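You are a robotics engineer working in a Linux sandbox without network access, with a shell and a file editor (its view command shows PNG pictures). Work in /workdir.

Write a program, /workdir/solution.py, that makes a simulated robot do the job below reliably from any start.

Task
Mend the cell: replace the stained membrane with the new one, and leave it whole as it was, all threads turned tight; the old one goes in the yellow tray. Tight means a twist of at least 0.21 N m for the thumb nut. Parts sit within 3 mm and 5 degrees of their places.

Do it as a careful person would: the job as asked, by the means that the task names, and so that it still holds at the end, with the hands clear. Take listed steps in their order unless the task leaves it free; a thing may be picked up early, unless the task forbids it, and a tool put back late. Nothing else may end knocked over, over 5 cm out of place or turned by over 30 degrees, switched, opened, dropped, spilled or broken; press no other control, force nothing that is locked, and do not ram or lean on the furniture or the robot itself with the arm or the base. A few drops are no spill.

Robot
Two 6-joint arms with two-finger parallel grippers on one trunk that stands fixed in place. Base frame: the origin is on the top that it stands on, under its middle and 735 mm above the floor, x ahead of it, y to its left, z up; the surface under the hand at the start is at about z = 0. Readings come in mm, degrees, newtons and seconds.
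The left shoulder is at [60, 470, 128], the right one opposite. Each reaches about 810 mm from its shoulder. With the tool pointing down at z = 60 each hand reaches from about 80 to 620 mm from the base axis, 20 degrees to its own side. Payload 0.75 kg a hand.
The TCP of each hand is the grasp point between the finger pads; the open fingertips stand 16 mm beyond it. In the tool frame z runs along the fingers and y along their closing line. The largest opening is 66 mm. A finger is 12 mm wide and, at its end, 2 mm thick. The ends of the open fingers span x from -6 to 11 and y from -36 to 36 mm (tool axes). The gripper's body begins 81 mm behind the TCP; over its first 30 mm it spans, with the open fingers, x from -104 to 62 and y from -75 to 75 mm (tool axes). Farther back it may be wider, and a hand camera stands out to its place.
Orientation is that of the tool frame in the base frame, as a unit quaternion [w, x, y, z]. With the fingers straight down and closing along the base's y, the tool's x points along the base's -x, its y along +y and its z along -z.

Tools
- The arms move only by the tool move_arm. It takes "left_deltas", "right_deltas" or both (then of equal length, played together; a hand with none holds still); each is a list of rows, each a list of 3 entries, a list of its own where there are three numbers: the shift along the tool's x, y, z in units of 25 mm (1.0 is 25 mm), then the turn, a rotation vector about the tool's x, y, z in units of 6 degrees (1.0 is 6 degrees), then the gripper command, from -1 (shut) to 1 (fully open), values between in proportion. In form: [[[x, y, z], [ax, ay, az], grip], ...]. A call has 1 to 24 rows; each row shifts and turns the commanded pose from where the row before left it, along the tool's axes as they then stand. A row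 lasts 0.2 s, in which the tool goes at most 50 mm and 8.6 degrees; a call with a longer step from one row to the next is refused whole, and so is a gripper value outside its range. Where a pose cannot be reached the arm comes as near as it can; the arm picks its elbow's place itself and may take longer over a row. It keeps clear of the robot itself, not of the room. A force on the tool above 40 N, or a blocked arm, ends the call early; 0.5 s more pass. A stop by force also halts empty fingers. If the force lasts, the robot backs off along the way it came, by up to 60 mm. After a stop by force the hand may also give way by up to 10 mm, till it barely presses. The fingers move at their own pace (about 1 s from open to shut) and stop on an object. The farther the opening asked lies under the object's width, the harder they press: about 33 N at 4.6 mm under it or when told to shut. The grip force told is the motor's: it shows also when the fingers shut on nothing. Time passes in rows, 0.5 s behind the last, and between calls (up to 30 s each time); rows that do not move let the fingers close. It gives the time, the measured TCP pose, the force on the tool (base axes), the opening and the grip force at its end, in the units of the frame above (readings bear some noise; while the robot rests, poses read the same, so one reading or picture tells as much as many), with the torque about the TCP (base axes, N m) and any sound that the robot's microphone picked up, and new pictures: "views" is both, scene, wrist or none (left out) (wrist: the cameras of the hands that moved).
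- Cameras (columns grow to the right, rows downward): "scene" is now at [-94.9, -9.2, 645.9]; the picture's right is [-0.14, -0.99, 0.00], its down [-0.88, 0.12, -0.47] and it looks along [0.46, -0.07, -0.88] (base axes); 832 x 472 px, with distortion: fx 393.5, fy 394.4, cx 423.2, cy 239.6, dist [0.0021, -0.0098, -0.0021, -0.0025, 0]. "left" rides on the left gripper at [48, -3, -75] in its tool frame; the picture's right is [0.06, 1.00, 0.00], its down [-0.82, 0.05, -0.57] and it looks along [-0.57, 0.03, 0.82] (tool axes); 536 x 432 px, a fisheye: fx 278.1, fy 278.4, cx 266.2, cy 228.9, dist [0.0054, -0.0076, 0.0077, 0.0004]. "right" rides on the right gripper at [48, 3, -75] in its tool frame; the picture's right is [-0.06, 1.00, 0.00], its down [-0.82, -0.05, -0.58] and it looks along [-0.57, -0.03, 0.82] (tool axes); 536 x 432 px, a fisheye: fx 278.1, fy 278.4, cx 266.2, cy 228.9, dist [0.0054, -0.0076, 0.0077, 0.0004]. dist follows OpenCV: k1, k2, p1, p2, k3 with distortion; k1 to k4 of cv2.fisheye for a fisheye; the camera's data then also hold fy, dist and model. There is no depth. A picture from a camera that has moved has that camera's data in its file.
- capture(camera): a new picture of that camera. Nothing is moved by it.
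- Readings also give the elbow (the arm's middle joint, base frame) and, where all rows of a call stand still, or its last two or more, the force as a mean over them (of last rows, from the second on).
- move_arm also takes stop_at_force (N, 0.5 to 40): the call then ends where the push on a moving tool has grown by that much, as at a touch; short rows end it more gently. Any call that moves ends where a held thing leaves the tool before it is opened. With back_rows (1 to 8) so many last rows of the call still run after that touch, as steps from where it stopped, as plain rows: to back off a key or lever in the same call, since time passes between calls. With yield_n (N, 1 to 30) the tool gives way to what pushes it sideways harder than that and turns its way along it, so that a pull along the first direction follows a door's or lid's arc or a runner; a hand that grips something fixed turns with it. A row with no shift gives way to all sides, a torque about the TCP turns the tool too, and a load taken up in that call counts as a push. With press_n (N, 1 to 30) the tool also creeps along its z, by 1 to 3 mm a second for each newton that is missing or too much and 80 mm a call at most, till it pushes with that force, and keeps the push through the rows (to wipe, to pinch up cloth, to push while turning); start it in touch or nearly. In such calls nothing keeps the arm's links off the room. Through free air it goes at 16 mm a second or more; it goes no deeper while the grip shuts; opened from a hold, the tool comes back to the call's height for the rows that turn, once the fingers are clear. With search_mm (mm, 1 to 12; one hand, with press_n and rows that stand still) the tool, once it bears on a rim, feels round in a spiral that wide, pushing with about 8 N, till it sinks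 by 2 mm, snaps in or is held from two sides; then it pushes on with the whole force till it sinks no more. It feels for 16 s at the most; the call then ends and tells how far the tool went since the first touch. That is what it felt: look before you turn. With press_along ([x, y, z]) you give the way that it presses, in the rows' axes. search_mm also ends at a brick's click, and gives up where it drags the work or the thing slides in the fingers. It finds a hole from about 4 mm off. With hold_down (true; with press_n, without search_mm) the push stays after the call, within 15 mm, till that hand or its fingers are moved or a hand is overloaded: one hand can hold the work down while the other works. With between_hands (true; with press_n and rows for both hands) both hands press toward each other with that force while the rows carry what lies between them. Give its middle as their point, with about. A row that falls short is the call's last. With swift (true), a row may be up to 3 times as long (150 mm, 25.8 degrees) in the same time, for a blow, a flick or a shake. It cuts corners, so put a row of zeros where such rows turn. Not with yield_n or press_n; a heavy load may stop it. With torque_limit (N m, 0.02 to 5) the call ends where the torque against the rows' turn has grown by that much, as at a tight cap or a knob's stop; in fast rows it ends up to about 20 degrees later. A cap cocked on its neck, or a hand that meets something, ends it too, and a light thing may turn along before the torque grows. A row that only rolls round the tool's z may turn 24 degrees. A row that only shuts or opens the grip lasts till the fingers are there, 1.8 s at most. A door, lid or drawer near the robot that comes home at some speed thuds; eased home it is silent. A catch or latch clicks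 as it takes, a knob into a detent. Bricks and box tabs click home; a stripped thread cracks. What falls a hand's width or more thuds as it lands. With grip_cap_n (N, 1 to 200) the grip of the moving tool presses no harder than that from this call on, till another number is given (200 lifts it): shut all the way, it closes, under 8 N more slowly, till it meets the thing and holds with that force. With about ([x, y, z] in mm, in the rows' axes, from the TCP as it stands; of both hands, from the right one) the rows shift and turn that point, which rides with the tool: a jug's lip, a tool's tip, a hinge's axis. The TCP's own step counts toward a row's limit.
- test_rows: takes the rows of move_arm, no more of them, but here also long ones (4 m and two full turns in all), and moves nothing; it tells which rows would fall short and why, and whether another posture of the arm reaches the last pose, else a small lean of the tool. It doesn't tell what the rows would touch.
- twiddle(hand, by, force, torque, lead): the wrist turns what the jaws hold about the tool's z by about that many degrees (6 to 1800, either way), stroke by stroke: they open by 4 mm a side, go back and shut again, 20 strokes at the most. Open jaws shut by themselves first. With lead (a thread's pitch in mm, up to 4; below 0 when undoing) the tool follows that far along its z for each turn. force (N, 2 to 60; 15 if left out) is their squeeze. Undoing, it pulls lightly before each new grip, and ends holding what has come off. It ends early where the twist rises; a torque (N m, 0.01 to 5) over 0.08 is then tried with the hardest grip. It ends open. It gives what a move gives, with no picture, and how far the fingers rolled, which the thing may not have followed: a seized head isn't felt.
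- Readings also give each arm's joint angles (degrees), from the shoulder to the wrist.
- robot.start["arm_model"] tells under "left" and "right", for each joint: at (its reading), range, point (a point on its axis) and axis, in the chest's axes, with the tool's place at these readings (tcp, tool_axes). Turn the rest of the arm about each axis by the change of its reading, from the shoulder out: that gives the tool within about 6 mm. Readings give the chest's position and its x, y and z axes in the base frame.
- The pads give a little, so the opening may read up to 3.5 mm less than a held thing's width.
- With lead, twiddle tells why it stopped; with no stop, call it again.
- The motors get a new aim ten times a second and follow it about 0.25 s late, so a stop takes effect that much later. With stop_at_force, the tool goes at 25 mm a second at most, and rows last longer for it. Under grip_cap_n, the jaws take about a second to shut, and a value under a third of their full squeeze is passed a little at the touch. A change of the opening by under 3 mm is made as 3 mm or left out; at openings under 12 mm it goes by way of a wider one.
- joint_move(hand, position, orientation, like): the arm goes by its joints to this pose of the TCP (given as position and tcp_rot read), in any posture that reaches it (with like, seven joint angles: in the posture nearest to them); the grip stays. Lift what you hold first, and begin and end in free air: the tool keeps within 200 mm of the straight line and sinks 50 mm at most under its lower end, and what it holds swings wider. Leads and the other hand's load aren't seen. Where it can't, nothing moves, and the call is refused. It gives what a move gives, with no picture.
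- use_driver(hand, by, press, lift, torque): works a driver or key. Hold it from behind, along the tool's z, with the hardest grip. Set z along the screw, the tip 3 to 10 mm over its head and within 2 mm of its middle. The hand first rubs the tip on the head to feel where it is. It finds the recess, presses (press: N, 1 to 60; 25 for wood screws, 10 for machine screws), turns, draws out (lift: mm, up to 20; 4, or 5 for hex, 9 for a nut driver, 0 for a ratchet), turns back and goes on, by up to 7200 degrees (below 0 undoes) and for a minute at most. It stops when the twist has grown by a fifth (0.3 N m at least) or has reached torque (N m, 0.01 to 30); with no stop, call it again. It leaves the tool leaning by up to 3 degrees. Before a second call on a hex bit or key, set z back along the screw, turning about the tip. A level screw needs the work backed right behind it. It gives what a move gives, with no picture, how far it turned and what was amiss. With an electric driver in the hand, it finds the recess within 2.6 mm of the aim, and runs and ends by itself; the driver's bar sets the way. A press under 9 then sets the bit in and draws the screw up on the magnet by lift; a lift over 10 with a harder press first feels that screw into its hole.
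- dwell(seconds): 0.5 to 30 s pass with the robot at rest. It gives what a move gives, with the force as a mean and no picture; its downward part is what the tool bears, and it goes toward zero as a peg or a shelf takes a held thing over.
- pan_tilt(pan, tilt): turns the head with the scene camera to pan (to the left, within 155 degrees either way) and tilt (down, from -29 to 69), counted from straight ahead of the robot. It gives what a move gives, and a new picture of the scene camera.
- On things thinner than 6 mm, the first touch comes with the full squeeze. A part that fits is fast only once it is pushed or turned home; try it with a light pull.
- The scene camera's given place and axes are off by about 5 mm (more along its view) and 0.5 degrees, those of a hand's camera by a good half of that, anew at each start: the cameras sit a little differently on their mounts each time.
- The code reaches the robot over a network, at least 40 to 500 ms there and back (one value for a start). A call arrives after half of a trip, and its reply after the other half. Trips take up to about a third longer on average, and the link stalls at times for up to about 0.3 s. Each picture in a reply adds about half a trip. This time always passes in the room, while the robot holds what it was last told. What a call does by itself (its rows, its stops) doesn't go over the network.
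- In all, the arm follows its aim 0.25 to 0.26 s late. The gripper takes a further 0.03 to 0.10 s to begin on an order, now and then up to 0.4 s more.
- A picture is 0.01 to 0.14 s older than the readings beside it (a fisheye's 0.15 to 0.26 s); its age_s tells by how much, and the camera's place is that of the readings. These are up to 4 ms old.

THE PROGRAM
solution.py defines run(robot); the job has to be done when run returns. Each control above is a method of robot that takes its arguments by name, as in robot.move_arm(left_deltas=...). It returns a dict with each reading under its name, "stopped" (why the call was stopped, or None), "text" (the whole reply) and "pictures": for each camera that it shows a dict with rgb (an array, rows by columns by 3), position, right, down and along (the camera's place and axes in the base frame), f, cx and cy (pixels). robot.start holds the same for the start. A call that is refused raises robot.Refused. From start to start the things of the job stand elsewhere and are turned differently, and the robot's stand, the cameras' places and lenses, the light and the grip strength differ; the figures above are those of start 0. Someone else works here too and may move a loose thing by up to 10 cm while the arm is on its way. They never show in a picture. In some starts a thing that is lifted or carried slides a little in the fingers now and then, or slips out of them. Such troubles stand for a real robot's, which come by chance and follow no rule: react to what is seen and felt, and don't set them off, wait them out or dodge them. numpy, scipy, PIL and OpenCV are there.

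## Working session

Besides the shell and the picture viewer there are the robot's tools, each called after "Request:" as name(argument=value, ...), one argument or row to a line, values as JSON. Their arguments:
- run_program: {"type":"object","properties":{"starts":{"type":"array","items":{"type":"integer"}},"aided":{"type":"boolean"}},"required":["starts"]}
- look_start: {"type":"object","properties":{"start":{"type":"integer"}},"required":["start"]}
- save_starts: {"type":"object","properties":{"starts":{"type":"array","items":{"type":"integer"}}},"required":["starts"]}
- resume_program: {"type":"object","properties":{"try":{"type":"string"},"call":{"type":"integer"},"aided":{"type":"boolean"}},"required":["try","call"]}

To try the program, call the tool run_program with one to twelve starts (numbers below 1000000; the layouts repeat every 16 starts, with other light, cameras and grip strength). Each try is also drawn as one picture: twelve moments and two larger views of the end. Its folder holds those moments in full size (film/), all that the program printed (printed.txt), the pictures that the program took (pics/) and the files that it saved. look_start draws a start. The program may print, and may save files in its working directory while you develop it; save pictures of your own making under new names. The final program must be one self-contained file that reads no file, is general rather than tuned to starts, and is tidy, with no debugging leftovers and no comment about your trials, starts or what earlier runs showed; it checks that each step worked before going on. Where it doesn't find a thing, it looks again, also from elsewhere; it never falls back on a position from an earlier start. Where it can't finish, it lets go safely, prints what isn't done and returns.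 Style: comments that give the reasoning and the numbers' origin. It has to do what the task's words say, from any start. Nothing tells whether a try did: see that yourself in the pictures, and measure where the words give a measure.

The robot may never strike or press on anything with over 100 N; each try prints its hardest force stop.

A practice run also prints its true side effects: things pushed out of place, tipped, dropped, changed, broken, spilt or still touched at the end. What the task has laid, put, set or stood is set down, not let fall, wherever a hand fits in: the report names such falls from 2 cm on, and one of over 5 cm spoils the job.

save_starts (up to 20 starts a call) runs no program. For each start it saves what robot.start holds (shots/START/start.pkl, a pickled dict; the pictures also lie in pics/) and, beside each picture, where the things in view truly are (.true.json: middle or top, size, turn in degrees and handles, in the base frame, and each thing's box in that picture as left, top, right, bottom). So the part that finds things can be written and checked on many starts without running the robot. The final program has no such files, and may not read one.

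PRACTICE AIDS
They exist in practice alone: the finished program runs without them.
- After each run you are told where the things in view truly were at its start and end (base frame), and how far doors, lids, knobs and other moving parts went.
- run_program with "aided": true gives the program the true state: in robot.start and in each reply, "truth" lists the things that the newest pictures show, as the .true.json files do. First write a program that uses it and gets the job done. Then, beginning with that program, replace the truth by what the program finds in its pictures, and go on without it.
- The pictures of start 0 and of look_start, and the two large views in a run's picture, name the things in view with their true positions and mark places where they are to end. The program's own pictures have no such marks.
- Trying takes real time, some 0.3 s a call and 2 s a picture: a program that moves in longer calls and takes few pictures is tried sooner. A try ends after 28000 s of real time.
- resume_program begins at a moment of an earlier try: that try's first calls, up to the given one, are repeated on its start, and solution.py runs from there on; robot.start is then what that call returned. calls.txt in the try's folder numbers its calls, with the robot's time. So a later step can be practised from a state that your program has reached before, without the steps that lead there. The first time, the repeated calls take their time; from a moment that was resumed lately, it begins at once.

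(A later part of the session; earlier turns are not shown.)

Request:
run_program(
  starts=[7,6,2,3,10,0,5,8,11,12,13,14],
  aided=true,
)

```text
start 7: the program ran to its end; ended at 1475 s after 621 calls; force stops 0; side effects: none; picture: runs/015_start7/film.png
truly, at the start (base frame, mm): new membrane middle [162.0, 220.0, 21.0], turned -77.0 degrees; seal frame middle [260.0, 35.0, 51.0], turned -90.0 degrees; feed spacer middle [260.0, 35.0, 57.0], turned -90.0 degrees; cover block middle [260.0, 35.0, 69.0], turned -90.0 degrees; clamp plate middle [260.0, 35.0, 81.0], turned -90.0 degrees; thumb nut middle [260.0, 87.0, 93.0], turned -90.0 degrees; thumb nut middle [260.0, -17.0, 93.0], turned -90.0 degrees; stained membrane middle [260.0, 35.0, 45.0], turned -90.0 degrees; yellow tray inside top [180.0, -200.0, 4.0], turned -90.0 degrees; cell leaflet middle [454.0, 35.0, 133.0], turned -90.0 degrees; membrane rest middle [162.0, 220.0, 9.0], turned -77.0 degrees; tray middle [180.0, -200.0, 14.0], turned -90.0 degrees; model leaflet middle [570.0, -291.0, 133.0], turned 0.0 degrees; box leaflet middle [570.0, 362.0, 133.0], turned -180.0 degrees
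truly, at the end (base frame, mm): new membrane middle [259.0, 35.0, 45.0], turned -90.0 degrees; seal frame middle [260.0, 34.0, 51.0], turned -89.0 degrees; feed spacer middle [259.0, 35.0, 57.0], turned -90.0 degrees; cover block middle [259.0, 35.0, 69.0], turned -90.0 degrees; clamp plate middle [261.0, 35.0, 81.0], turned -90.0 degrees; thumb nut middle [260.0, 87.0, 93.0], turned -175.0 degrees; thumb nut middle [260.0, -17.0, 93.0], turned -109.0 degrees; stained membrane middle [173.0, -190.0, 7.0], turned -93.0 degrees; yellow tray inside top [180.0, -195.0, 4.0], turned -90.0 degrees; oxygen stem middle [205.0, -500.0, 53.0], turned 90.0 degrees; oxygen stem middle [269.0, -500.0, 53.0], turned 90.0 degrees; membrane rest middle [162.0, 220.0, 9.0], turned -77.0 degrees; oxygen stem middle [332.0, -500.0, 53.0], turned 90.0 degrees; tray middle [180.0, -195.0, 14.0], turned -90.0 degrees; oxygen stem middle [395.0, -500.0, 53.0], turned 90.0 degrees; spacer tube middle [202.0, -580.0, 44.0], turned 0.0 degrees
truly, parts that move: brown sample box right front ear turns from 90 (shut) to 0 (open) degrees: -0 at the start, -0 to -0 on the way, -0 at the end; brown sample box inner wall turns from 90 (shut) to 0 (open) degrees: 0 at the start, 0 to 0 on the way, 0 at the end
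[255 553] Trouble while trying to lay the stained membrane in the tray: stopped in row 9 (right hand): the held thing left the tool; the commanded pose is now the measured one.
[283 635] Trouble while trying to lay the stained membrane in the tray: the stained membrane does not come to rest at its place.
[621 1475] The cell is mended.

start 6: the program ran to its end; ended at 1493 s after 675 calls; force stops 0; side effects: none; picture: runs/015_start6/film.png
truly, at the start (base frame, mm): new membrane middle [246.0, 262.0, 21.0], turned -94.0 degrees; seal frame middle [310.0, 35.0, 51.0], turned -90.0 degrees; feed spacer middle [310.0, 35.0, 57.0], turned -90.0 degrees; cover block middle [310.0, 35.0, 69.0], turned -90.0 degrees; clamp plate middle [310.0, 35.0, 81.0], turned -90.0 degrees; thumb nut middle [310.0, 87.0, 93.0], turned -90.0 degrees; thumb nut middle [310.0, -17.0, 93.0], turned -90.0 degrees; stained membrane middle [310.0, 35.0, 45.0], turned -90.0 degrees; yellow tray inside top [230.0, -200.0, 4.0], turned -90.0 degrees; cell leaflet middle [481.0, 36.0, 133.0], turned -92.0 degrees; tray middle [230.0, -200.0, 14.0], turned -90.0 degrees; membrane rest middle [246.0, 262.0, 9.0], turned -94.0 degrees; model leaflet middle [620.0, -291.0, 133.0], turned 0.0 degrees; box leaflet middle [620.0, 362.0, 133.0], turned -180.0 degrees; oxygen stem middle [319.0, -500.0, 53.0], turned 90.0 degrees; oxygen stem middle [382.0, -500.0, 53.0], turned 90.0 degrees
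truly, at the end (base frame, mm): new membrane middle [310.0, 36.0, 45.0], turned -90.0 degrees; seal frame middle [310.0, 36.0, 51.0], turned -90.0 degrees; feed spacer middle [310.0, 36.0, 57.0], turned -90.0 degrees; cover block middle [310.0, 36.0, 69.0], turned -90.0 degrees; clamp plate middle [309.0, 35.0, 81.0], turned -90.0 degrees; thumb nut middle [310.0, 87.0, 93.0], turned 178.0 degrees; thumb nut middle [310.0, -17.0, 93.0], turned -114.0 degrees; stained membrane middle [227.0, -193.0, 7.0], turned -89.0 degrees; yellow tray inside top [226.0, -199.0, 4.0], turned -90.0 degrees; oxygen stem middle [255.0, -500.0, 53.0], turned 90.0 degrees; membrane rest middle [246.0, 262.0, 9.0], turned -94.0 degrees; oxygen stem middle [319.0, -500.0, 53.0], turned 90.0 degrees; tray middle [226.0, -199.0, 14.0], turned -90.0 degrees; oxygen stem middle [382.0, -500.0, 53.0], turned 90.0 degrees; spacer tube middle [252.0, -580.0, 44.0], turned 0.0 degrees; spacer tube middle [301.0, -580.0, 44.0], turned 0.0 degrees
truly, parts that move: brown sample box right front ear turns from 90 (shut) to 0 (open) degrees: -0 at the start, -0 to -0 on the way, -0 at the end; brown sample box inner wall turns from 90 (shut) to 0 (open) degrees: 0 at the start, 0 to 0 on the way, 0 at the end
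[381 782] Trouble while trying to put on the feed spacer: the fingers have missed the feed spacer.
[490 1036] Trouble while trying to put on the clamp plate: the clamp plate sticks on the studs.
[675 1493] The cell is mended.

start 2: the program ran to its end; ended at 1537 s after 588 calls; force stops 0; side effects: none; picture: runs/015_start2/film.png
truly, at the start (base frame, mm): new membrane middle [132.0, 50.0, 21.0], turned -59.0 degrees; seal frame middle [310.0, -65.0, 51.0], turned -90.0 degrees; feed spacer middle [310.0, -65.0, 57.0], turned -90.0 degrees; cover block middle [310.0, -65.0, 69.0], turned -90.0 degrees; clamp plate middle [310.0, -65.0, 81.0], turned -90.0 degrees; thumb nut middle [310.0, -13.0, 93.0], turned -90.0 degrees; thumb nut middle [310.0, -117.0, 93.0], turned -90.0 degrees; stained membrane middle [310.0, -65.0, 45.0], turned -90.0 degrees; yellow tray inside top [230.0, -300.0, 4.0], turned -90.0 degrees; tray middle [230.0, -300.0, 14.0], turned -90.0 degrees; cell leaflet middle [506.0, -63.0, 133.0], turned -91.0 degrees; membrane rest middle [132.0, 50.0, 9.0], turned -59.0 degrees; oxygen stem middle [318.0, -600.0, 53.0], turned 90.0 degrees; oxygen stem middle [382.0, -600.0, 53.0], turned 90.0 degrees; oxygen stem middle [255.0, -600.0, 53.0], turned 90.0 degrees; model leaflet middle [620.0, -391.0, 133.0], turned 0.0 degrees
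truly, at the end (base frame, mm): new membrane middle [310.0, -66.0, 45.0], turned -90.0 degrees; seal frame middle [309.0, -66.0, 51.0], turned -90.0 degrees; feed spacer middle [310.0, -65.0, 57.0], turned -90.0 degrees; cover block middle [310.0, -65.0, 69.0], turned -90.0 degrees; clamp plate middle [309.0, -66.0, 81.0], turned -90.0 degrees; thumb nut middle [310.0, -13.0, 93.0], turned -135.0 degrees; thumb nut middle [310.0, -117.0, 93.0], turned -172.0 degrees; stained membrane middle [207.0, -295.0, 7.0], turned -90.0 degrees; yellow tray inside top [223.0, -300.0, 4.0], turned -90.0 degrees; tray middle [223.0, -300.0, 14.0], turned -90.0 degrees; desiccant pot middle [300.0, 470.0, 10.0], turned 175.0 degrees; oxygen stem middle [255.0, -600.0, 53.0], turned 90.0 degrees; oxygen stem middle [318.0, -600.0, 53.0], turned 90.0 degrees; brown sample box right front ear middle [456.0, 414.0, 2.0], turned to -0.0 degrees (shut 90.0, open 0.0); powder tin middle [300.0, 590.0, 10.0], turned -170.0 degrees; oxygen stem middle [382.0, -600.0, 53.0], turned 90.0 degrees
truly, parts that move: brown sample box right front ear turns from 90 (shut) to 0 (open) degrees: -0 at the start, -0 to -0 on the way, -0 at the end; brown sample box inner wall turns from 90 (shut) to 0 (open) degrees: 0 at the start, 0 to 0 on the way, 0 at the end
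[588 1536] The cell is mended.

start 3: the program ran to its end; ended at 1582 s after 642 calls; force stops 0; side effects: none; picture: runs/015_start3/film.png
truly, at the start (base frame, mm): new membrane middle [215.0, 335.0, 21.0], turned -109.0 degrees; seal frame middle [260.0, 85.0, 51.0], turned -90.0 degrees; feed spacer middle [260.0, 85.0, 57.0], turned -90.0 degrees; cover block middle [260.0, 85.0, 69.0], turned -90.0 degrees; clamp plate middle [260.0, 85.0, 81.0], turned -90.0 degrees; thumb nut middle [260.0, 137.0, 93.0], turned -90.0 degrees; thumb nut middle [260.0, 33.0, 93.0], turned -90.0 degrees; stained membrane middle [260.0, 85.0, 45.0], turned -90.0 degrees; yellow tray inside top [180.0, -150.0, 4.0], turned -90.0 degrees; oxygen stem middle [332.0, -450.0, 53.0], turned 90.0 degrees; oxygen stem middle [268.0, -450.0, 53.0], turned 90.0 degrees; oxygen stem middle [395.0, -450.0, 53.0], turned 90.0 degrees; oxygen stem middle [205.0, -450.0, 53.0], turned 90.0 degrees; titanium ball middle [300.0, -530.0, 49.0], turned 0.0 degrees; spacer tube middle [349.0, -530.0, 44.0], turned 0.0 degrees; spacer tube middle [251.0, -530.0, 44.0], turned 0.0 degrees
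truly, at the end (base frame, mm): new membrane middle [260.0, 85.0, 45.0], turned -90.0 degrees; seal frame middle [259.0, 85.0, 51.0], turned -90.0 degrees; feed spacer middle [260.0, 86.0, 57.0], turned -90.0 degrees; cover block middle [260.0, 84.0, 69.0], turned -90.0 degrees; clamp plate middle [260.0, 85.0, 81.0], turned -90.0 degrees; thumb nut middle [260.0, 137.0, 93.0], turned -171.0 degrees; thumb nut middle [260.0, 33.0, 93.0], turned -167.0 degrees; stained membrane middle [175.0, -134.0, 7.0], turned -89.0 degrees; yellow tray inside top [180.0, -150.0, 4.0], turned -90.0 degrees; oxygen stem middle [205.0, -450.0, 53.0], turned 90.0 degrees; oxygen stem middle [268.0, -450.0, 53.0], turned 90.0 degrees; membrane rest middle [215.0, 335.0, 9.0], turned -109.0 degrees; oxygen stem middle [332.0, -450.0, 53.0], turned 90.0 degrees; spacer tube middle [202.0, -530.0, 44.0], turned 0.0 degrees; oxygen stem middle [395.0, -450.0, 53.0], turned 90.0 degrees; spacer tube middle [251.0, -530.0, 44.0], turned 0.0 degrees
truly, parts that move: brown sample box right front ear turns from 90 (shut) to 0 (open) degrees: -0 at the start, -0 to -0 on the way, -0 at the end
[264 595] Trouble while trying to lay the stained membrane in the tray: the stained membrane has been moved.
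[411 958] Trouble while trying to put on the cover block: stopped in row 6 (left hand): the held thing left the tool; the commanded pose is now the measured one.
[642 1582] The cell is mended.

start 10: the program ran to its end; ended at 1473 s after 672 calls; force stops 0; side effects: none; picture: runs/015_start10/film.png
truly, at the start (base frame, mm): new membrane middle [117.0, 100.0, 21.0], turned -81.0 degrees; seal frame middle [310.0, -65.0, 51.0], turned -90.0 degrees; feed spacer middle [310.0, -65.0, 57.0], turned -90.0 degrees; cover block middle [310.0, -65.0, 69.0], turned -90.0 degrees; clamp plate middle [310.0, -65.0, 81.0], turned -90.0 degrees; thumb nut middle [310.0, -13.0, 93.0], turned -90.0 degrees; thumb nut middle [310.0, -117.0, 93.0], turned -90.0 degrees; stained membrane middle [310.0, -65.0, 45.0], turned -90.0 degrees; yellow tray inside top [230.0, -300.0, 4.0], turned -90.0 degrees; cell leaflet middle [504.0, -65.0, 133.0], turned -90.0 degrees; membrane rest middle [117.0, 100.0, 9.0], turned -81.0 degrees; tray middle [230.0, -300.0, 14.0], turned -90.0 degrees; oxygen stem middle [319.0, -600.0, 53.0], turned 90.0 degrees; oxygen stem middle [255.0, -600.0, 53.0], turned 90.0 degrees; oxygen stem middle [382.0, -600.0, 53.0], turned 90.0 degrees; model leaflet middle [620.0, -391.0, 133.0], turned 0.0 degrees
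truly, at the end (base frame, mm): new membrane middle [310.0, -65.0, 45.0], turned -90.0 degrees; seal frame middle [310.0, -65.0, 51.0], turned -90.0 degrees; feed spacer middle [310.0, -65.0, 57.0], turned -90.0 degrees; cover block middle [310.0, -65.0, 69.0], turned -90.0 degrees; clamp plate middle [309.0, -65.0, 81.0], turned -90.0 degrees; thumb nut middle [310.0, -13.0, 93.0], turned -123.0 degrees; thumb nut middle [310.0, -117.0, 93.0], turned -113.0 degrees; stained membrane middle [220.0, -293.0, 7.0], turned -90.0 degrees; yellow tray inside top [231.0, -299.0, 4.0], turned -90.0 degrees; tray middle [231.0, -299.0, 14.0], turned -90.0 degrees; desiccant pot middle [300.0, 470.0, 10.0], turned 175.0 degrees; oxygen stem middle [255.0, -600.0, 53.0], turned 90.0 degrees; oxygen stem middle [319.0, -600.0, 53.0], turned 90.0 degrees; membrane rest middle [117.0, 100.0, 9.0], turned -81.0 degrees; powder tin middle [300.0, 590.0, 10.0], turned -170.0 degrees; brown sample box right front ear middle [456.0, 415.0, 2.0], turned to -0.0 degrees (shut 90.0, open 0.0)
truly, parts that move: brown sample box right front ear turns from 90 (shut) to 0 (open) degrees: -0 at the start, -0 to -0 on the way, -0 at the end; brown sample box inner wall turns from 90 (shut) to 0 (open) degrees: 0 at the start, 0 to 0 on the way, 0 at the end; brown sample box wall top turns from 90 (shut) to 0 (open) degrees: -0 at the start, -0 to -0 on the way, -0 at the end
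[580 1324] Trouble while trying to tighten the first thumb nut: the first thumb nut took a twist of only 0.37 N m.
[604 1362] Trouble while trying to tighten the first thumb nut: the first thumb nut took a twist of only 0.39 N m.
[628 1400] Trouble while trying to tighten the first thumb nut: the first thumb nut took a twist of only 0.33 N m.
[672 1473] The cell is mended.

start 0: the program ran to its end; ended at 788 s after 354 calls; force stops 6, the hardest at 51 N; side effects: none; picture: runs/015_start0/film.png
truly, at the start (base frame, mm): new membrane middle [153.0, 152.0, 21.0], turned -56.0 degrees; seal frame middle [310.0, -65.0, 51.0], turned -90.0 degrees; feed spacer middle [310.0, -65.0, 57.0], turned -90.0 degrees; cover block middle [310.0, -65.0, 69.0], turned -90.0 degrees; clamp plate middle [310.0, -65.0, 81.0], turned -90.0 degrees; thumb nut middle [310.0, -13.0, 93.0], turned -90.0 degrees; thumb nut middle [310.0, -117.0, 93.0], turned -90.0 degrees; stained membrane middle [310.0, -65.0, 45.0], turned -90.0 degrees; yellow tray inside top [230.0, -300.0, 4.0], turned -90.0 degrees; cell leaflet middle [488.0, -63.0, 133.0], turned -89.0 degrees; tray middle [230.0, -300.0, 14.0], turned -90.0 degrees; membrane rest middle [153.0, 152.0, 9.0], turned -56.0 degrees; model leaflet middle [620.0, -391.0, 133.0], turned 0.0 degrees; oxygen stem middle [382.0, -600.0, 53.0], turned 90.0 degrees; oxygen stem middle [318.0, -600.0, 53.0], turned 90.0 degrees; oxygen stem middle [445.0, -600.0, 53.0], turned 90.0 degrees
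truly, at the end (base frame, mm): new membrane middle [241.0, -57.0, 3.0], turned -91.0 degrees; seal frame middle [118.0, -85.0, 34.0], turned -91.0 degrees; feed spacer middle [116.0, -84.0, 28.0], turned -90.0 degrees; cover block middle [120.0, -87.0, 16.0], turned -91.0 degrees; clamp plate middle [120.0, -90.0, 4.0], turned -90.0 degrees; thumb nut middle [211.0, 46.0, 9.0], turned -86.0 degrees; thumb nut middle [211.0, -147.0, 9.0], turned -85.0 degrees; stained membrane middle [208.0, -297.0, 7.0], turned -90.0 degrees; yellow tray inside top [223.0, -299.0, 4.0], turned -90.0 degrees; tray middle [223.0, -299.0, 14.0], turned -90.0 degrees; desiccant pot middle [300.0, 470.0, 10.0], turned 175.0 degrees; oxygen stem middle [255.0, -600.0, 53.0], turned 90.0 degrees; membrane rest middle [153.0, 152.0, 9.0], turned -56.0 degrees; oxygen stem middle [318.0, -600.0, 53.0], turned 90.0 degrees; oxygen stem middle [382.0, -600.0, 53.0], turned 90.0 degrees; brown sample box right front ear middle [456.0, 414.0, 2.0], turned to -0.0 degrees (shut 90.0, open 0.0)
truly, parts that move: brown sample box right front ear turns from 90 (shut) to 0 (open) degrees: -0 at the start, -0 to -0 on the way, -0 at the end; brown sample box inner wall turns from 90 (shut) to 0 (open) degrees: 0 at the start, 0 to 0 on the way, 0 at the end
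[289 654] Trouble while trying to put on the new membrane: the new membrane has been moved.
[305 694] Trouble while trying to put on the new membrane: the fingers do not get down beside the new membrane.
[312 710] Trouble while trying to put on the new membrane: stopped in row 3 (right hand): the force on the tool passed its limit at 45 N (the readings are from after the stop); the commanded pose is now the measured one.
[319 723] Trouble while trying to put on the new membrane: stopped in row 4 (right hand): the force on the tool passed its limit at 43 N (the readings are from after the stop); the commanded pose is now the measured one.
[326 736] Trouble while trying to put on the new membrane: stopped in row 3 (right hand): the force on the tool passed its limit at 46 N (the readings are from after the stop); the commanded pose is now the measured one.
[333 750] Trouble while trying to put on the new membrane: stopped in row 4 (right hand): the force on the tool passed its limit at 44 N (the readings are from after the stop); the commanded pose is now the measured one.
[340 762] Trouble while trying to put on the new membrane: stopped in row 3 (right hand): the force on the tool passed its limit at 46 N (the readings are from after the stop); the commanded pose is now the measured one.
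[349 778] Trouble while trying to put on the new membrane: stopped in row 2 (right hand): the force on the tool passed its limit at 51 N (the readings are from after the stop); the commanded pose is now the measured one.
[354 788] Not done: put on the new membrane; put on the seal frame; put on the feed spacer; put on the cover block; put on the clamp plate; screw on the first thumb nut; screw on the second thumb nut; tighten the first thumb nut; tighten the second thumb nut; see that the stained membrane is still in the tray; take the hands away.

start 5: the program ran to its end; ended at 1469 s after 609 calls; force stops 0; side effects: none; picture: runs/015_start5/film.png
truly, at the start (base frame, mm): new membrane middle [84.0, 194.0, 21.0], turned -127.0 degrees; seal frame middle [260.0, -15.0, 51.0], turned -90.0 degrees; feed spacer middle [260.0, -15.0, 57.0], turned -90.0 degrees; cover block middle [260.0, -15.0, 69.0], turned -90.0 degrees; clamp plate middle [260.0, -15.0, 81.0], turned -90.0 degrees; thumb nut middle [260.0, 37.0, 93.0], turned -90.0 degrees; thumb nut middle [260.0, -67.0, 93.0], turned -90.0 degrees; stained membrane middle [260.0, -15.0, 45.0], turned -90.0 degrees; yellow tray inside top [180.0, -250.0, 4.0], turned -90.0 degrees; cell leaflet middle [424.0, -14.0, 133.0], turned -92.0 degrees; tray middle [180.0, -250.0, 14.0], turned -90.0 degrees; model leaflet middle [570.0, -341.0, 133.0], turned 0.0 degrees; membrane rest middle [84.0, 194.0, 9.0], turned -127.0 degrees; oxygen stem middle [332.0, -550.0, 53.0], turned 90.0 degrees; oxygen stem middle [395.0, -550.0, 53.0], turned 90.0 degrees; oxygen stem middle [268.0, -550.0, 53.0], turned 90.0 degrees
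truly, at the end (base frame, mm): new membrane middle [260.0, -16.0, 45.0], turned -90.0 degrees; seal frame middle [261.0, -15.0, 51.0], turned -90.0 degrees; feed spacer middle [260.0, -15.0, 57.0], turned -90.0 degrees; cover block middle [261.0, -15.0, 69.0], turned -90.0 degrees; clamp plate middle [260.0, -14.0, 81.0], turned -90.0 degrees; thumb nut middle [260.0, 37.0, 93.0], turned 153.0 degrees; thumb nut middle [260.0, -67.0, 93.0], turned -137.0 degrees; stained membrane middle [184.0, -240.0, 7.0], turned -89.0 degrees; yellow tray inside top [180.0, -250.0, 4.0], turned -90.0 degrees; tray middle [180.0, -250.0, 14.0], turned -90.0 degrees; oxygen stem middle [205.0, -550.0, 53.0], turned 90.0 degrees; oxygen stem middle [268.0, -550.0, 53.0], turned 90.0 degrees; membrane rest middle [84.0, 194.0, 9.0], turned -127.0 degrees; oxygen stem middle [332.0, -550.0, 53.0], turned 90.0 degrees; desiccant pot middle [250.0, 520.0, 10.0], turned 175.0 degrees; oxygen stem middle [395.0, -550.0, 53.0], turned 90.0 degrees
truly, parts that move: brown sample box right front ear turns from 90 (shut) to 0 (open) degrees: -0 at the start, -0 to -0 on the way, -0 at the end; brown sample box inner wall turns from 90 (shut) to 0 (open) degrees: 0 at the start, 0 to 0 on the way, 0 at the end; brown sample box wall top turns from 90 (shut) to 0 (open) degrees: -0 at the start, -0 to -0 on the way, -0 at the end
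[609 1469] The cell is mended.

start 8: the program ran to its end; ended at 1449 s after 633 calls; force stops 0; side effects: none; picture: runs/015_start8/film.png
truly, at the start (base frame, mm): new membrane middle [185.0, 268.0, 21.0], turned -68.0 degrees; seal frame middle [310.0, 35.0, 51.0], turned -90.0 degrees; feed spacer middle [310.0, 35.0, 57.0], turned -90.0 degrees; cover block middle [310.0, 35.0, 69.0], turned -90.0 degrees; clamp plate middle [310.0, 35.0, 81.0], turned -90.0 degrees; thumb nut middle [310.0, 87.0, 93.0], turned -90.0 degrees; thumb nut middle [310.0, -17.0, 93.0], turned -90.0 degrees; stained membrane middle [310.0, 35.0, 45.0], turned -90.0 degrees; yellow tray inside top [230.0, -200.0, 4.0], turned -90.0 degrees; cell leaflet middle [504.0, 35.0, 133.0], turned -90.0 degrees; membrane rest middle [185.0, 268.0, 9.0], turned -68.0 degrees; tray middle [230.0, -200.0, 14.0], turned -90.0 degrees; model leaflet middle [620.0, -291.0, 133.0], turned 0.0 degrees; box leaflet middle [620.0, 362.0, 133.0], turned -180.0 degrees; oxygen stem middle [319.0, -500.0, 53.0], turned 90.0 degrees; oxygen stem middle [382.0, -500.0, 53.0], turned 90.0 degrees
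truly, at the end (base frame, mm): new membrane middle [310.0, 35.0, 45.0], turned -90.0 degrees; seal frame middle [310.0, 35.0, 51.0], turned -90.0 degrees; feed spacer middle [310.0, 35.0, 57.0], turned -90.0 degrees; cover block middle [310.0, 36.0, 69.0], turned -90.0 degrees; clamp plate middle [310.0, 36.0, 81.0], turned -90.0 degrees; thumb nut middle [310.0, 87.0, 93.0], turned 177.0 degrees; thumb nut middle [310.0, -17.0, 93.0], turned -110.0 degrees; stained membrane middle [233.0, -196.0, 7.0], turned -89.0 degrees; yellow tray inside top [231.0, -198.0, 4.0], turned -90.0 degrees; oxygen stem middle [255.0, -500.0, 53.0], turned 90.0 degrees; membrane rest middle [185.0, 268.0, 9.0], turned -68.0 degrees; oxygen stem middle [319.0, -500.0, 53.0], turned 90.0 degrees; tray middle [231.0, -198.0, 14.0], turned -90.0 degrees; oxygen stem middle [382.0, -500.0, 53.0], turned 90.0 degrees; spacer tube middle [252.0, -580.0, 44.0], turned 0.0 degrees; spacer tube middle [301.0, -580.0, 44.0], turned 0.0 degrees
truly, parts that move: brown sample box right front ear turns from 90 (shut) to 0 (open) degrees: -0 at the start, -0 to -0 on the way, -0 at the end; brown sample box inner wall turns from 90 (shut) to 0 (open) degrees: 0 at the start, 0 to 0 on the way, 0 at the end
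[633 1449] The cell is mended.

start 11: the program ran to its end; ended at 1413 s after 624 calls; force stops 0; side effects: none; picture: runs/015_start11/film.png
truly, at the start (base frame, mm): new membrane middle [136.0, 170.0, 21.0], turned -124.0 degrees; seal frame middle [260.0, 35.0, 51.0], turned -90.0 degrees; feed spacer middle [260.0, 35.0, 57.0], turned -90.0 degrees; cover block middle [260.0, 35.0, 69.0], turned -90.0 degrees; clamp plate middle [260.0, 35.0, 81.0], turned -90.0 degrees; thumb nut middle [260.0, 87.0, 93.0], turned -90.0 degrees; thumb nut middle [260.0, -17.0, 93.0], turned -90.0 degrees; stained membrane middle [260.0, 35.0, 45.0], turned -90.0 degrees; yellow tray inside top [180.0, -200.0, 4.0], turned -90.0 degrees; cell leaflet middle [465.0, 37.0, 133.0], turned -89.0 degrees; tray middle [180.0, -200.0, 14.0], turned -90.0 degrees; membrane rest middle [136.0, 170.0, 9.0], turned -124.0 degrees; model leaflet middle [570.0, -291.0, 133.0], turned 0.0 degrees; box leaflet middle [570.0, 362.0, 133.0], turned -180.0 degrees; oxygen stem middle [332.0, -500.0, 53.0], turned 90.0 degrees; oxygen stem middle [269.0, -500.0, 53.0], turned 90.0 degrees
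truly, at the end (base frame, mm): new membrane middle [260.0, 35.0, 45.0], turned -90.0 degrees; seal frame middle [259.0, 35.0, 51.0], turned -90.0 degrees; feed spacer middle [259.0, 35.0, 57.0], turned -90.0 degrees; cover block middle [260.0, 34.0, 69.0], turned -90.0 degrees; clamp plate middle [261.0, 34.0, 81.0], turned -90.0 degrees; thumb nut middle [260.0, 87.0, 93.0], turned -178.0 degrees; thumb nut middle [260.0, -17.0, 93.0], turned -113.0 degrees; stained membrane middle [170.0, -189.0, 7.0], turned -83.0 degrees; yellow tray inside top [175.0, -197.0, 4.0], turned -90.0 degrees; oxygen stem middle [205.0, -500.0, 53.0], turned 90.0 degrees; oxygen stem middle [269.0, -500.0, 53.0], turned 90.0 degrees; oxygen stem middle [332.0, -500.0, 53.0], turned 90.0 degrees; tray middle [175.0, -197.0, 14.0], turned -90.0 degrees; membrane rest middle [136.0, 170.0, 9.0], turned -124.0 degrees; oxygen stem middle [395.0, -500.0, 53.0], turned 90.0 degrees; spacer tube middle [202.0, -580.0, 44.0], turned 0.0 degrees
truly, parts that move: brown sample box right front ear turns from 90 (shut) to 0 (open) degrees: -0 at the start, -0 to -0 on the way, -0 at the end; brown sample box inner wall turns from 90 (shut) to 0 (open) degrees: 0 at the start, 0 to 0 on the way, 0 at the end
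[624 1413] The cell is mended.

start 12: the program ran to its end; ended at 1508 s after 669 calls; force stops 0; side effects: none; picture: runs/015_start12/film.png
truly, at the start (base frame, mm): new membrane middle [113.0, 222.0, 21.0], turned -122.0 degrees; seal frame middle [310.0, 85.0, 51.0], turned -90.0 degrees; feed spacer middle [310.0, 85.0, 57.0], turned -90.0 degrees; cover block middle [310.0, 85.0, 69.0], turned -90.0 degrees; clamp plate middle [310.0, 85.0, 81.0], turned -90.0 degrees; thumb nut middle [310.0, 137.0, 93.0], turned -90.0 degrees; thumb nut middle [310.0, 33.0, 93.0], turned -90.0 degrees; stained membrane middle [310.0, 85.0, 45.0], turned -90.0 degrees; yellow tray inside top [230.0, -150.0, 4.0], turned -90.0 degrees; tray middle [230.0, -150.0, 14.0], turned -90.0 degrees; cell leaflet middle [529.0, 86.0, 133.0], turned -90.0 degrees; box leaflet middle [620.0, 411.0, 133.0], turned -180.0 degrees; brown sample box right front ear middle [456.0, 564.0, 2.0], turned to -0.0 degrees (shut 90.0, open 0.0); membrane rest middle [113.0, 222.0, 9.0], turned -122.0 degrees; desiccant pot middle [300.0, 620.0, 10.0], turned 175.0 degrees; brown sample box right side middle [558.0, 564.0, 2.0], turned to -0.0 degrees (shut 90.0, open 0.0)
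truly, at the end (base frame, mm): new membrane middle [311.0, 84.0, 45.0], turned -90.0 degrees; seal frame middle [309.0, 86.0, 51.0], turned -90.0 degrees; feed spacer middle [310.0, 84.0, 57.0], turned -90.0 degrees; cover block middle [310.0, 84.0, 69.0], turned -90.0 degrees; clamp plate middle [310.0, 85.0, 81.0], turned -90.0 degrees; thumb nut middle [310.0, 137.0, 93.0], turned -177.0 degrees; thumb nut middle [310.0, 33.0, 93.0], turned -171.0 degrees; stained membrane middle [245.0, -139.0, 7.0], turned -95.0 degrees; yellow tray inside top [231.0, -150.0, 4.0], turned -90.0 degrees; oxygen stem middle [255.0, -450.0, 53.0], turned 90.0 degrees; oxygen stem middle [318.0, -450.0, 53.0], turned 90.0 degrees; oxygen stem middle [382.0, -450.0, 53.0], turned 90.0 degrees; membrane rest middle [113.0, 222.0, 9.0], turned -122.0 degrees; spacer tube middle [252.0, -530.0, 44.0], turned 0.0 degrees; spacer tube middle [301.0, -530.0, 44.0], turned 0.0 degrees; tray middle [231.0, -150.0, 14.0], turned -90.0 degrees
truly, parts that move: brown sample box right front ear turns from 90 (shut) to 0 (open) degrees: -0 at the start, -0 to -0 on the way, -0 at the end; brown sample box right side turns from 90 (shut) to 0 (open) degrees: -0 at the start, -0 to -0 on the way, -0 at the end
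[166 342] Trouble while trying to take off the clamp plate: the clamp plate does not come to rest at its place.
[612 1408] Trouble while trying to tighten the first thumb nut: the first thumb nut took a twist of only 0.39 N m.
[669 1508] The cell is mended.

start 13: the program ran to its end; ended at 1637 s after 659 calls; force stops 0; side effects: none; picture: runs/015_start13/film.png
truly, at the start (base frame, mm): new membrane middle [295.0, 264.0, 21.0], turned -80.0 degrees; seal frame middle [310.0, -15.0, 51.0], turned -90.0 degrees; feed spacer middle [310.0, -15.0, 57.0], turned -90.0 degrees; cover block middle [310.0, -15.0, 69.0], turned -90.0 degrees; clamp plate middle [310.0, -15.0, 81.0], turned -90.0 degrees; thumb nut middle [310.0, 37.0, 93.0], turned -90.0 degrees; thumb nut middle [310.0, -67.0, 93.0], turned -90.0 degrees; stained membrane middle [310.0, -15.0, 45.0], turned -90.0 degrees; yellow tray inside top [230.0, -250.0, 4.0], turned -90.0 degrees; tray middle [230.0, -250.0, 14.0], turned -90.0 degrees; membrane rest middle [295.0, 264.0, 9.0], turned -80.0 degrees; cell leaflet middle [504.0, -15.0, 133.0], turned -90.0 degrees; box leaflet middle [620.0, 311.0, 133.0], turned -180.0 degrees; model leaflet middle [620.0, -341.0, 133.0], turned 0.0 degrees; oxygen stem middle [318.0, -550.0, 53.0], turned 90.0 degrees; oxygen stem middle [255.0, -550.0, 53.0], turned 90.0 degrees
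truly, at the end (base frame, mm): new membrane middle [310.0, -14.0, 45.0], turned -90.0 degrees; seal frame middle [310.0, -15.0, 51.0], turned -90.0 degrees; feed spacer middle [310.0, -15.0, 57.0], turned -90.0 degrees; cover block middle [310.0, -14.0, 69.0], turned -90.0 degrees; clamp plate middle [310.0, -15.0, 81.0], turned -90.0 degrees; thumb nut middle [310.0, 37.0, 93.0], turned -170.0 degrees; thumb nut middle [310.0, -67.0, 93.0], turned -118.0 degrees; stained membrane middle [235.0, -243.0, 7.0], turned -90.0 degrees; yellow tray inside top [236.0, -248.0, 4.0], turned -90.0 degrees; tray middle [236.0, -248.0, 14.0], turned -90.0 degrees; membrane rest middle [295.0, 264.0, 9.0], turned -80.0 degrees; oxygen stem middle [255.0, -550.0, 53.0], turned 90.0 degrees; oxygen stem middle [318.0, -550.0, 53.0], turned 90.0 degrees; desiccant pot middle [300.0, 520.0, 10.0], turned 175.0 degrees; oxygen stem middle [382.0, -550.0, 53.0], turned 90.0 degrees; spacer tube middle [252.0, -630.0, 44.0], turned 0.0 degrees
truly, parts that move: brown sample box right front ear turns from 90 (shut) to 0 (open) degrees: -0 at the start, -0 to -0 on the way, -0 at the end; brown sample box inner wall turns from 90 (shut) to 0 (open) degrees: 0 at the start, 0 to 0 on the way, 0 at the end
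[227 504] Trouble while trying to take off the seal frame: stopped in row 7 (right hand): the held thing left the tool; the commanded pose is now the measured one.
[659 1637] The cell is mended.

start 14: the program ran to its end; ended at 1588 s after 690 calls; force stops 0; side effects: none; picture: runs/015_start14/film.png
truly, at the start (base frame, mm): new membrane middle [237.0, 323.0, 21.0], turned -117.0 degrees; seal frame middle [310.0, 35.0, 51.0], turned -90.0 degrees; feed spacer middle [310.0, 35.0, 57.0], turned -90.0 degrees; cover block middle [310.0, 35.0, 69.0], turned -90.0 degrees; clamp plate middle [310.0, 35.0, 81.0], turned -90.0 degrees; thumb nut middle [310.0, 87.0, 93.0], turned -90.0 degrees; thumb nut middle [310.0, -17.0, 93.0], turned -90.0 degrees; stained membrane middle [310.0, 35.0, 45.0], turned -90.0 degrees; yellow tray inside top [230.0, -200.0, 4.0], turned -90.0 degrees; cell leaflet middle [491.0, 37.0, 133.0], turned -91.0 degrees; tray middle [230.0, -200.0, 14.0], turned -90.0 degrees; membrane rest middle [237.0, 323.0, 9.0], turned -117.0 degrees; model leaflet middle [620.0, -291.0, 133.0], turned 0.0 degrees; box leaflet middle [620.0, 362.0, 133.0], turned -180.0 degrees; oxygen stem middle [319.0, -500.0, 53.0], turned 90.0 degrees; oxygen stem middle [382.0, -500.0, 53.0], turned 90.0 degrees
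truly, at the end (base frame, mm): new membrane middle [310.0, 35.0, 45.0], turned -90.0 degrees; seal frame middle [309.0, 35.0, 51.0], turned -90.0 degrees; feed spacer middle [310.0, 35.0, 57.0], turned -90.0 degrees; cover block middle [310.0, 35.0, 69.0], turned -90.0 degrees; clamp plate middle [309.0, 35.0, 81.0], turned -90.0 degrees; thumb nut middle [310.0, 87.0, 93.0], turned 178.0 degrees; thumb nut middle [310.0, -17.0, 93.0], turned -109.0 degrees; stained membrane middle [208.0, -196.0, 7.0], turned -91.0 degrees; yellow tray inside top [223.0, -199.0, 4.0], turned -90.0 degrees; oxygen stem middle [255.0, -500.0, 53.0], turned 90.0 degrees; membrane rest middle [237.0, 323.0, 9.0], turned -117.0 degrees; oxygen stem middle [319.0, -500.0, 53.0], turned 90.0 degrees; tray middle [223.0, -199.0, 14.0], turned -90.0 degrees; oxygen stem middle [382.0, -500.0, 53.0], turned 90.0 degrees; spacer tube middle [252.0, -580.0, 44.0], turned 0.0 degrees; spacer tube middle [301.0, -580.0, 44.0], turned 0.0 degrees
truly, parts that move: brown sample box right front ear turns from 90 (shut) to 0 (open) degrees: -0 at the start, -0 to -0 on the way, -0 at the end; brown sample box inner wall turns from 90 (shut) to 0 (open) degrees: 0 at the start, 0 to 0 on the way, 0 at the end
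[690 1588] The cell is mended.
```

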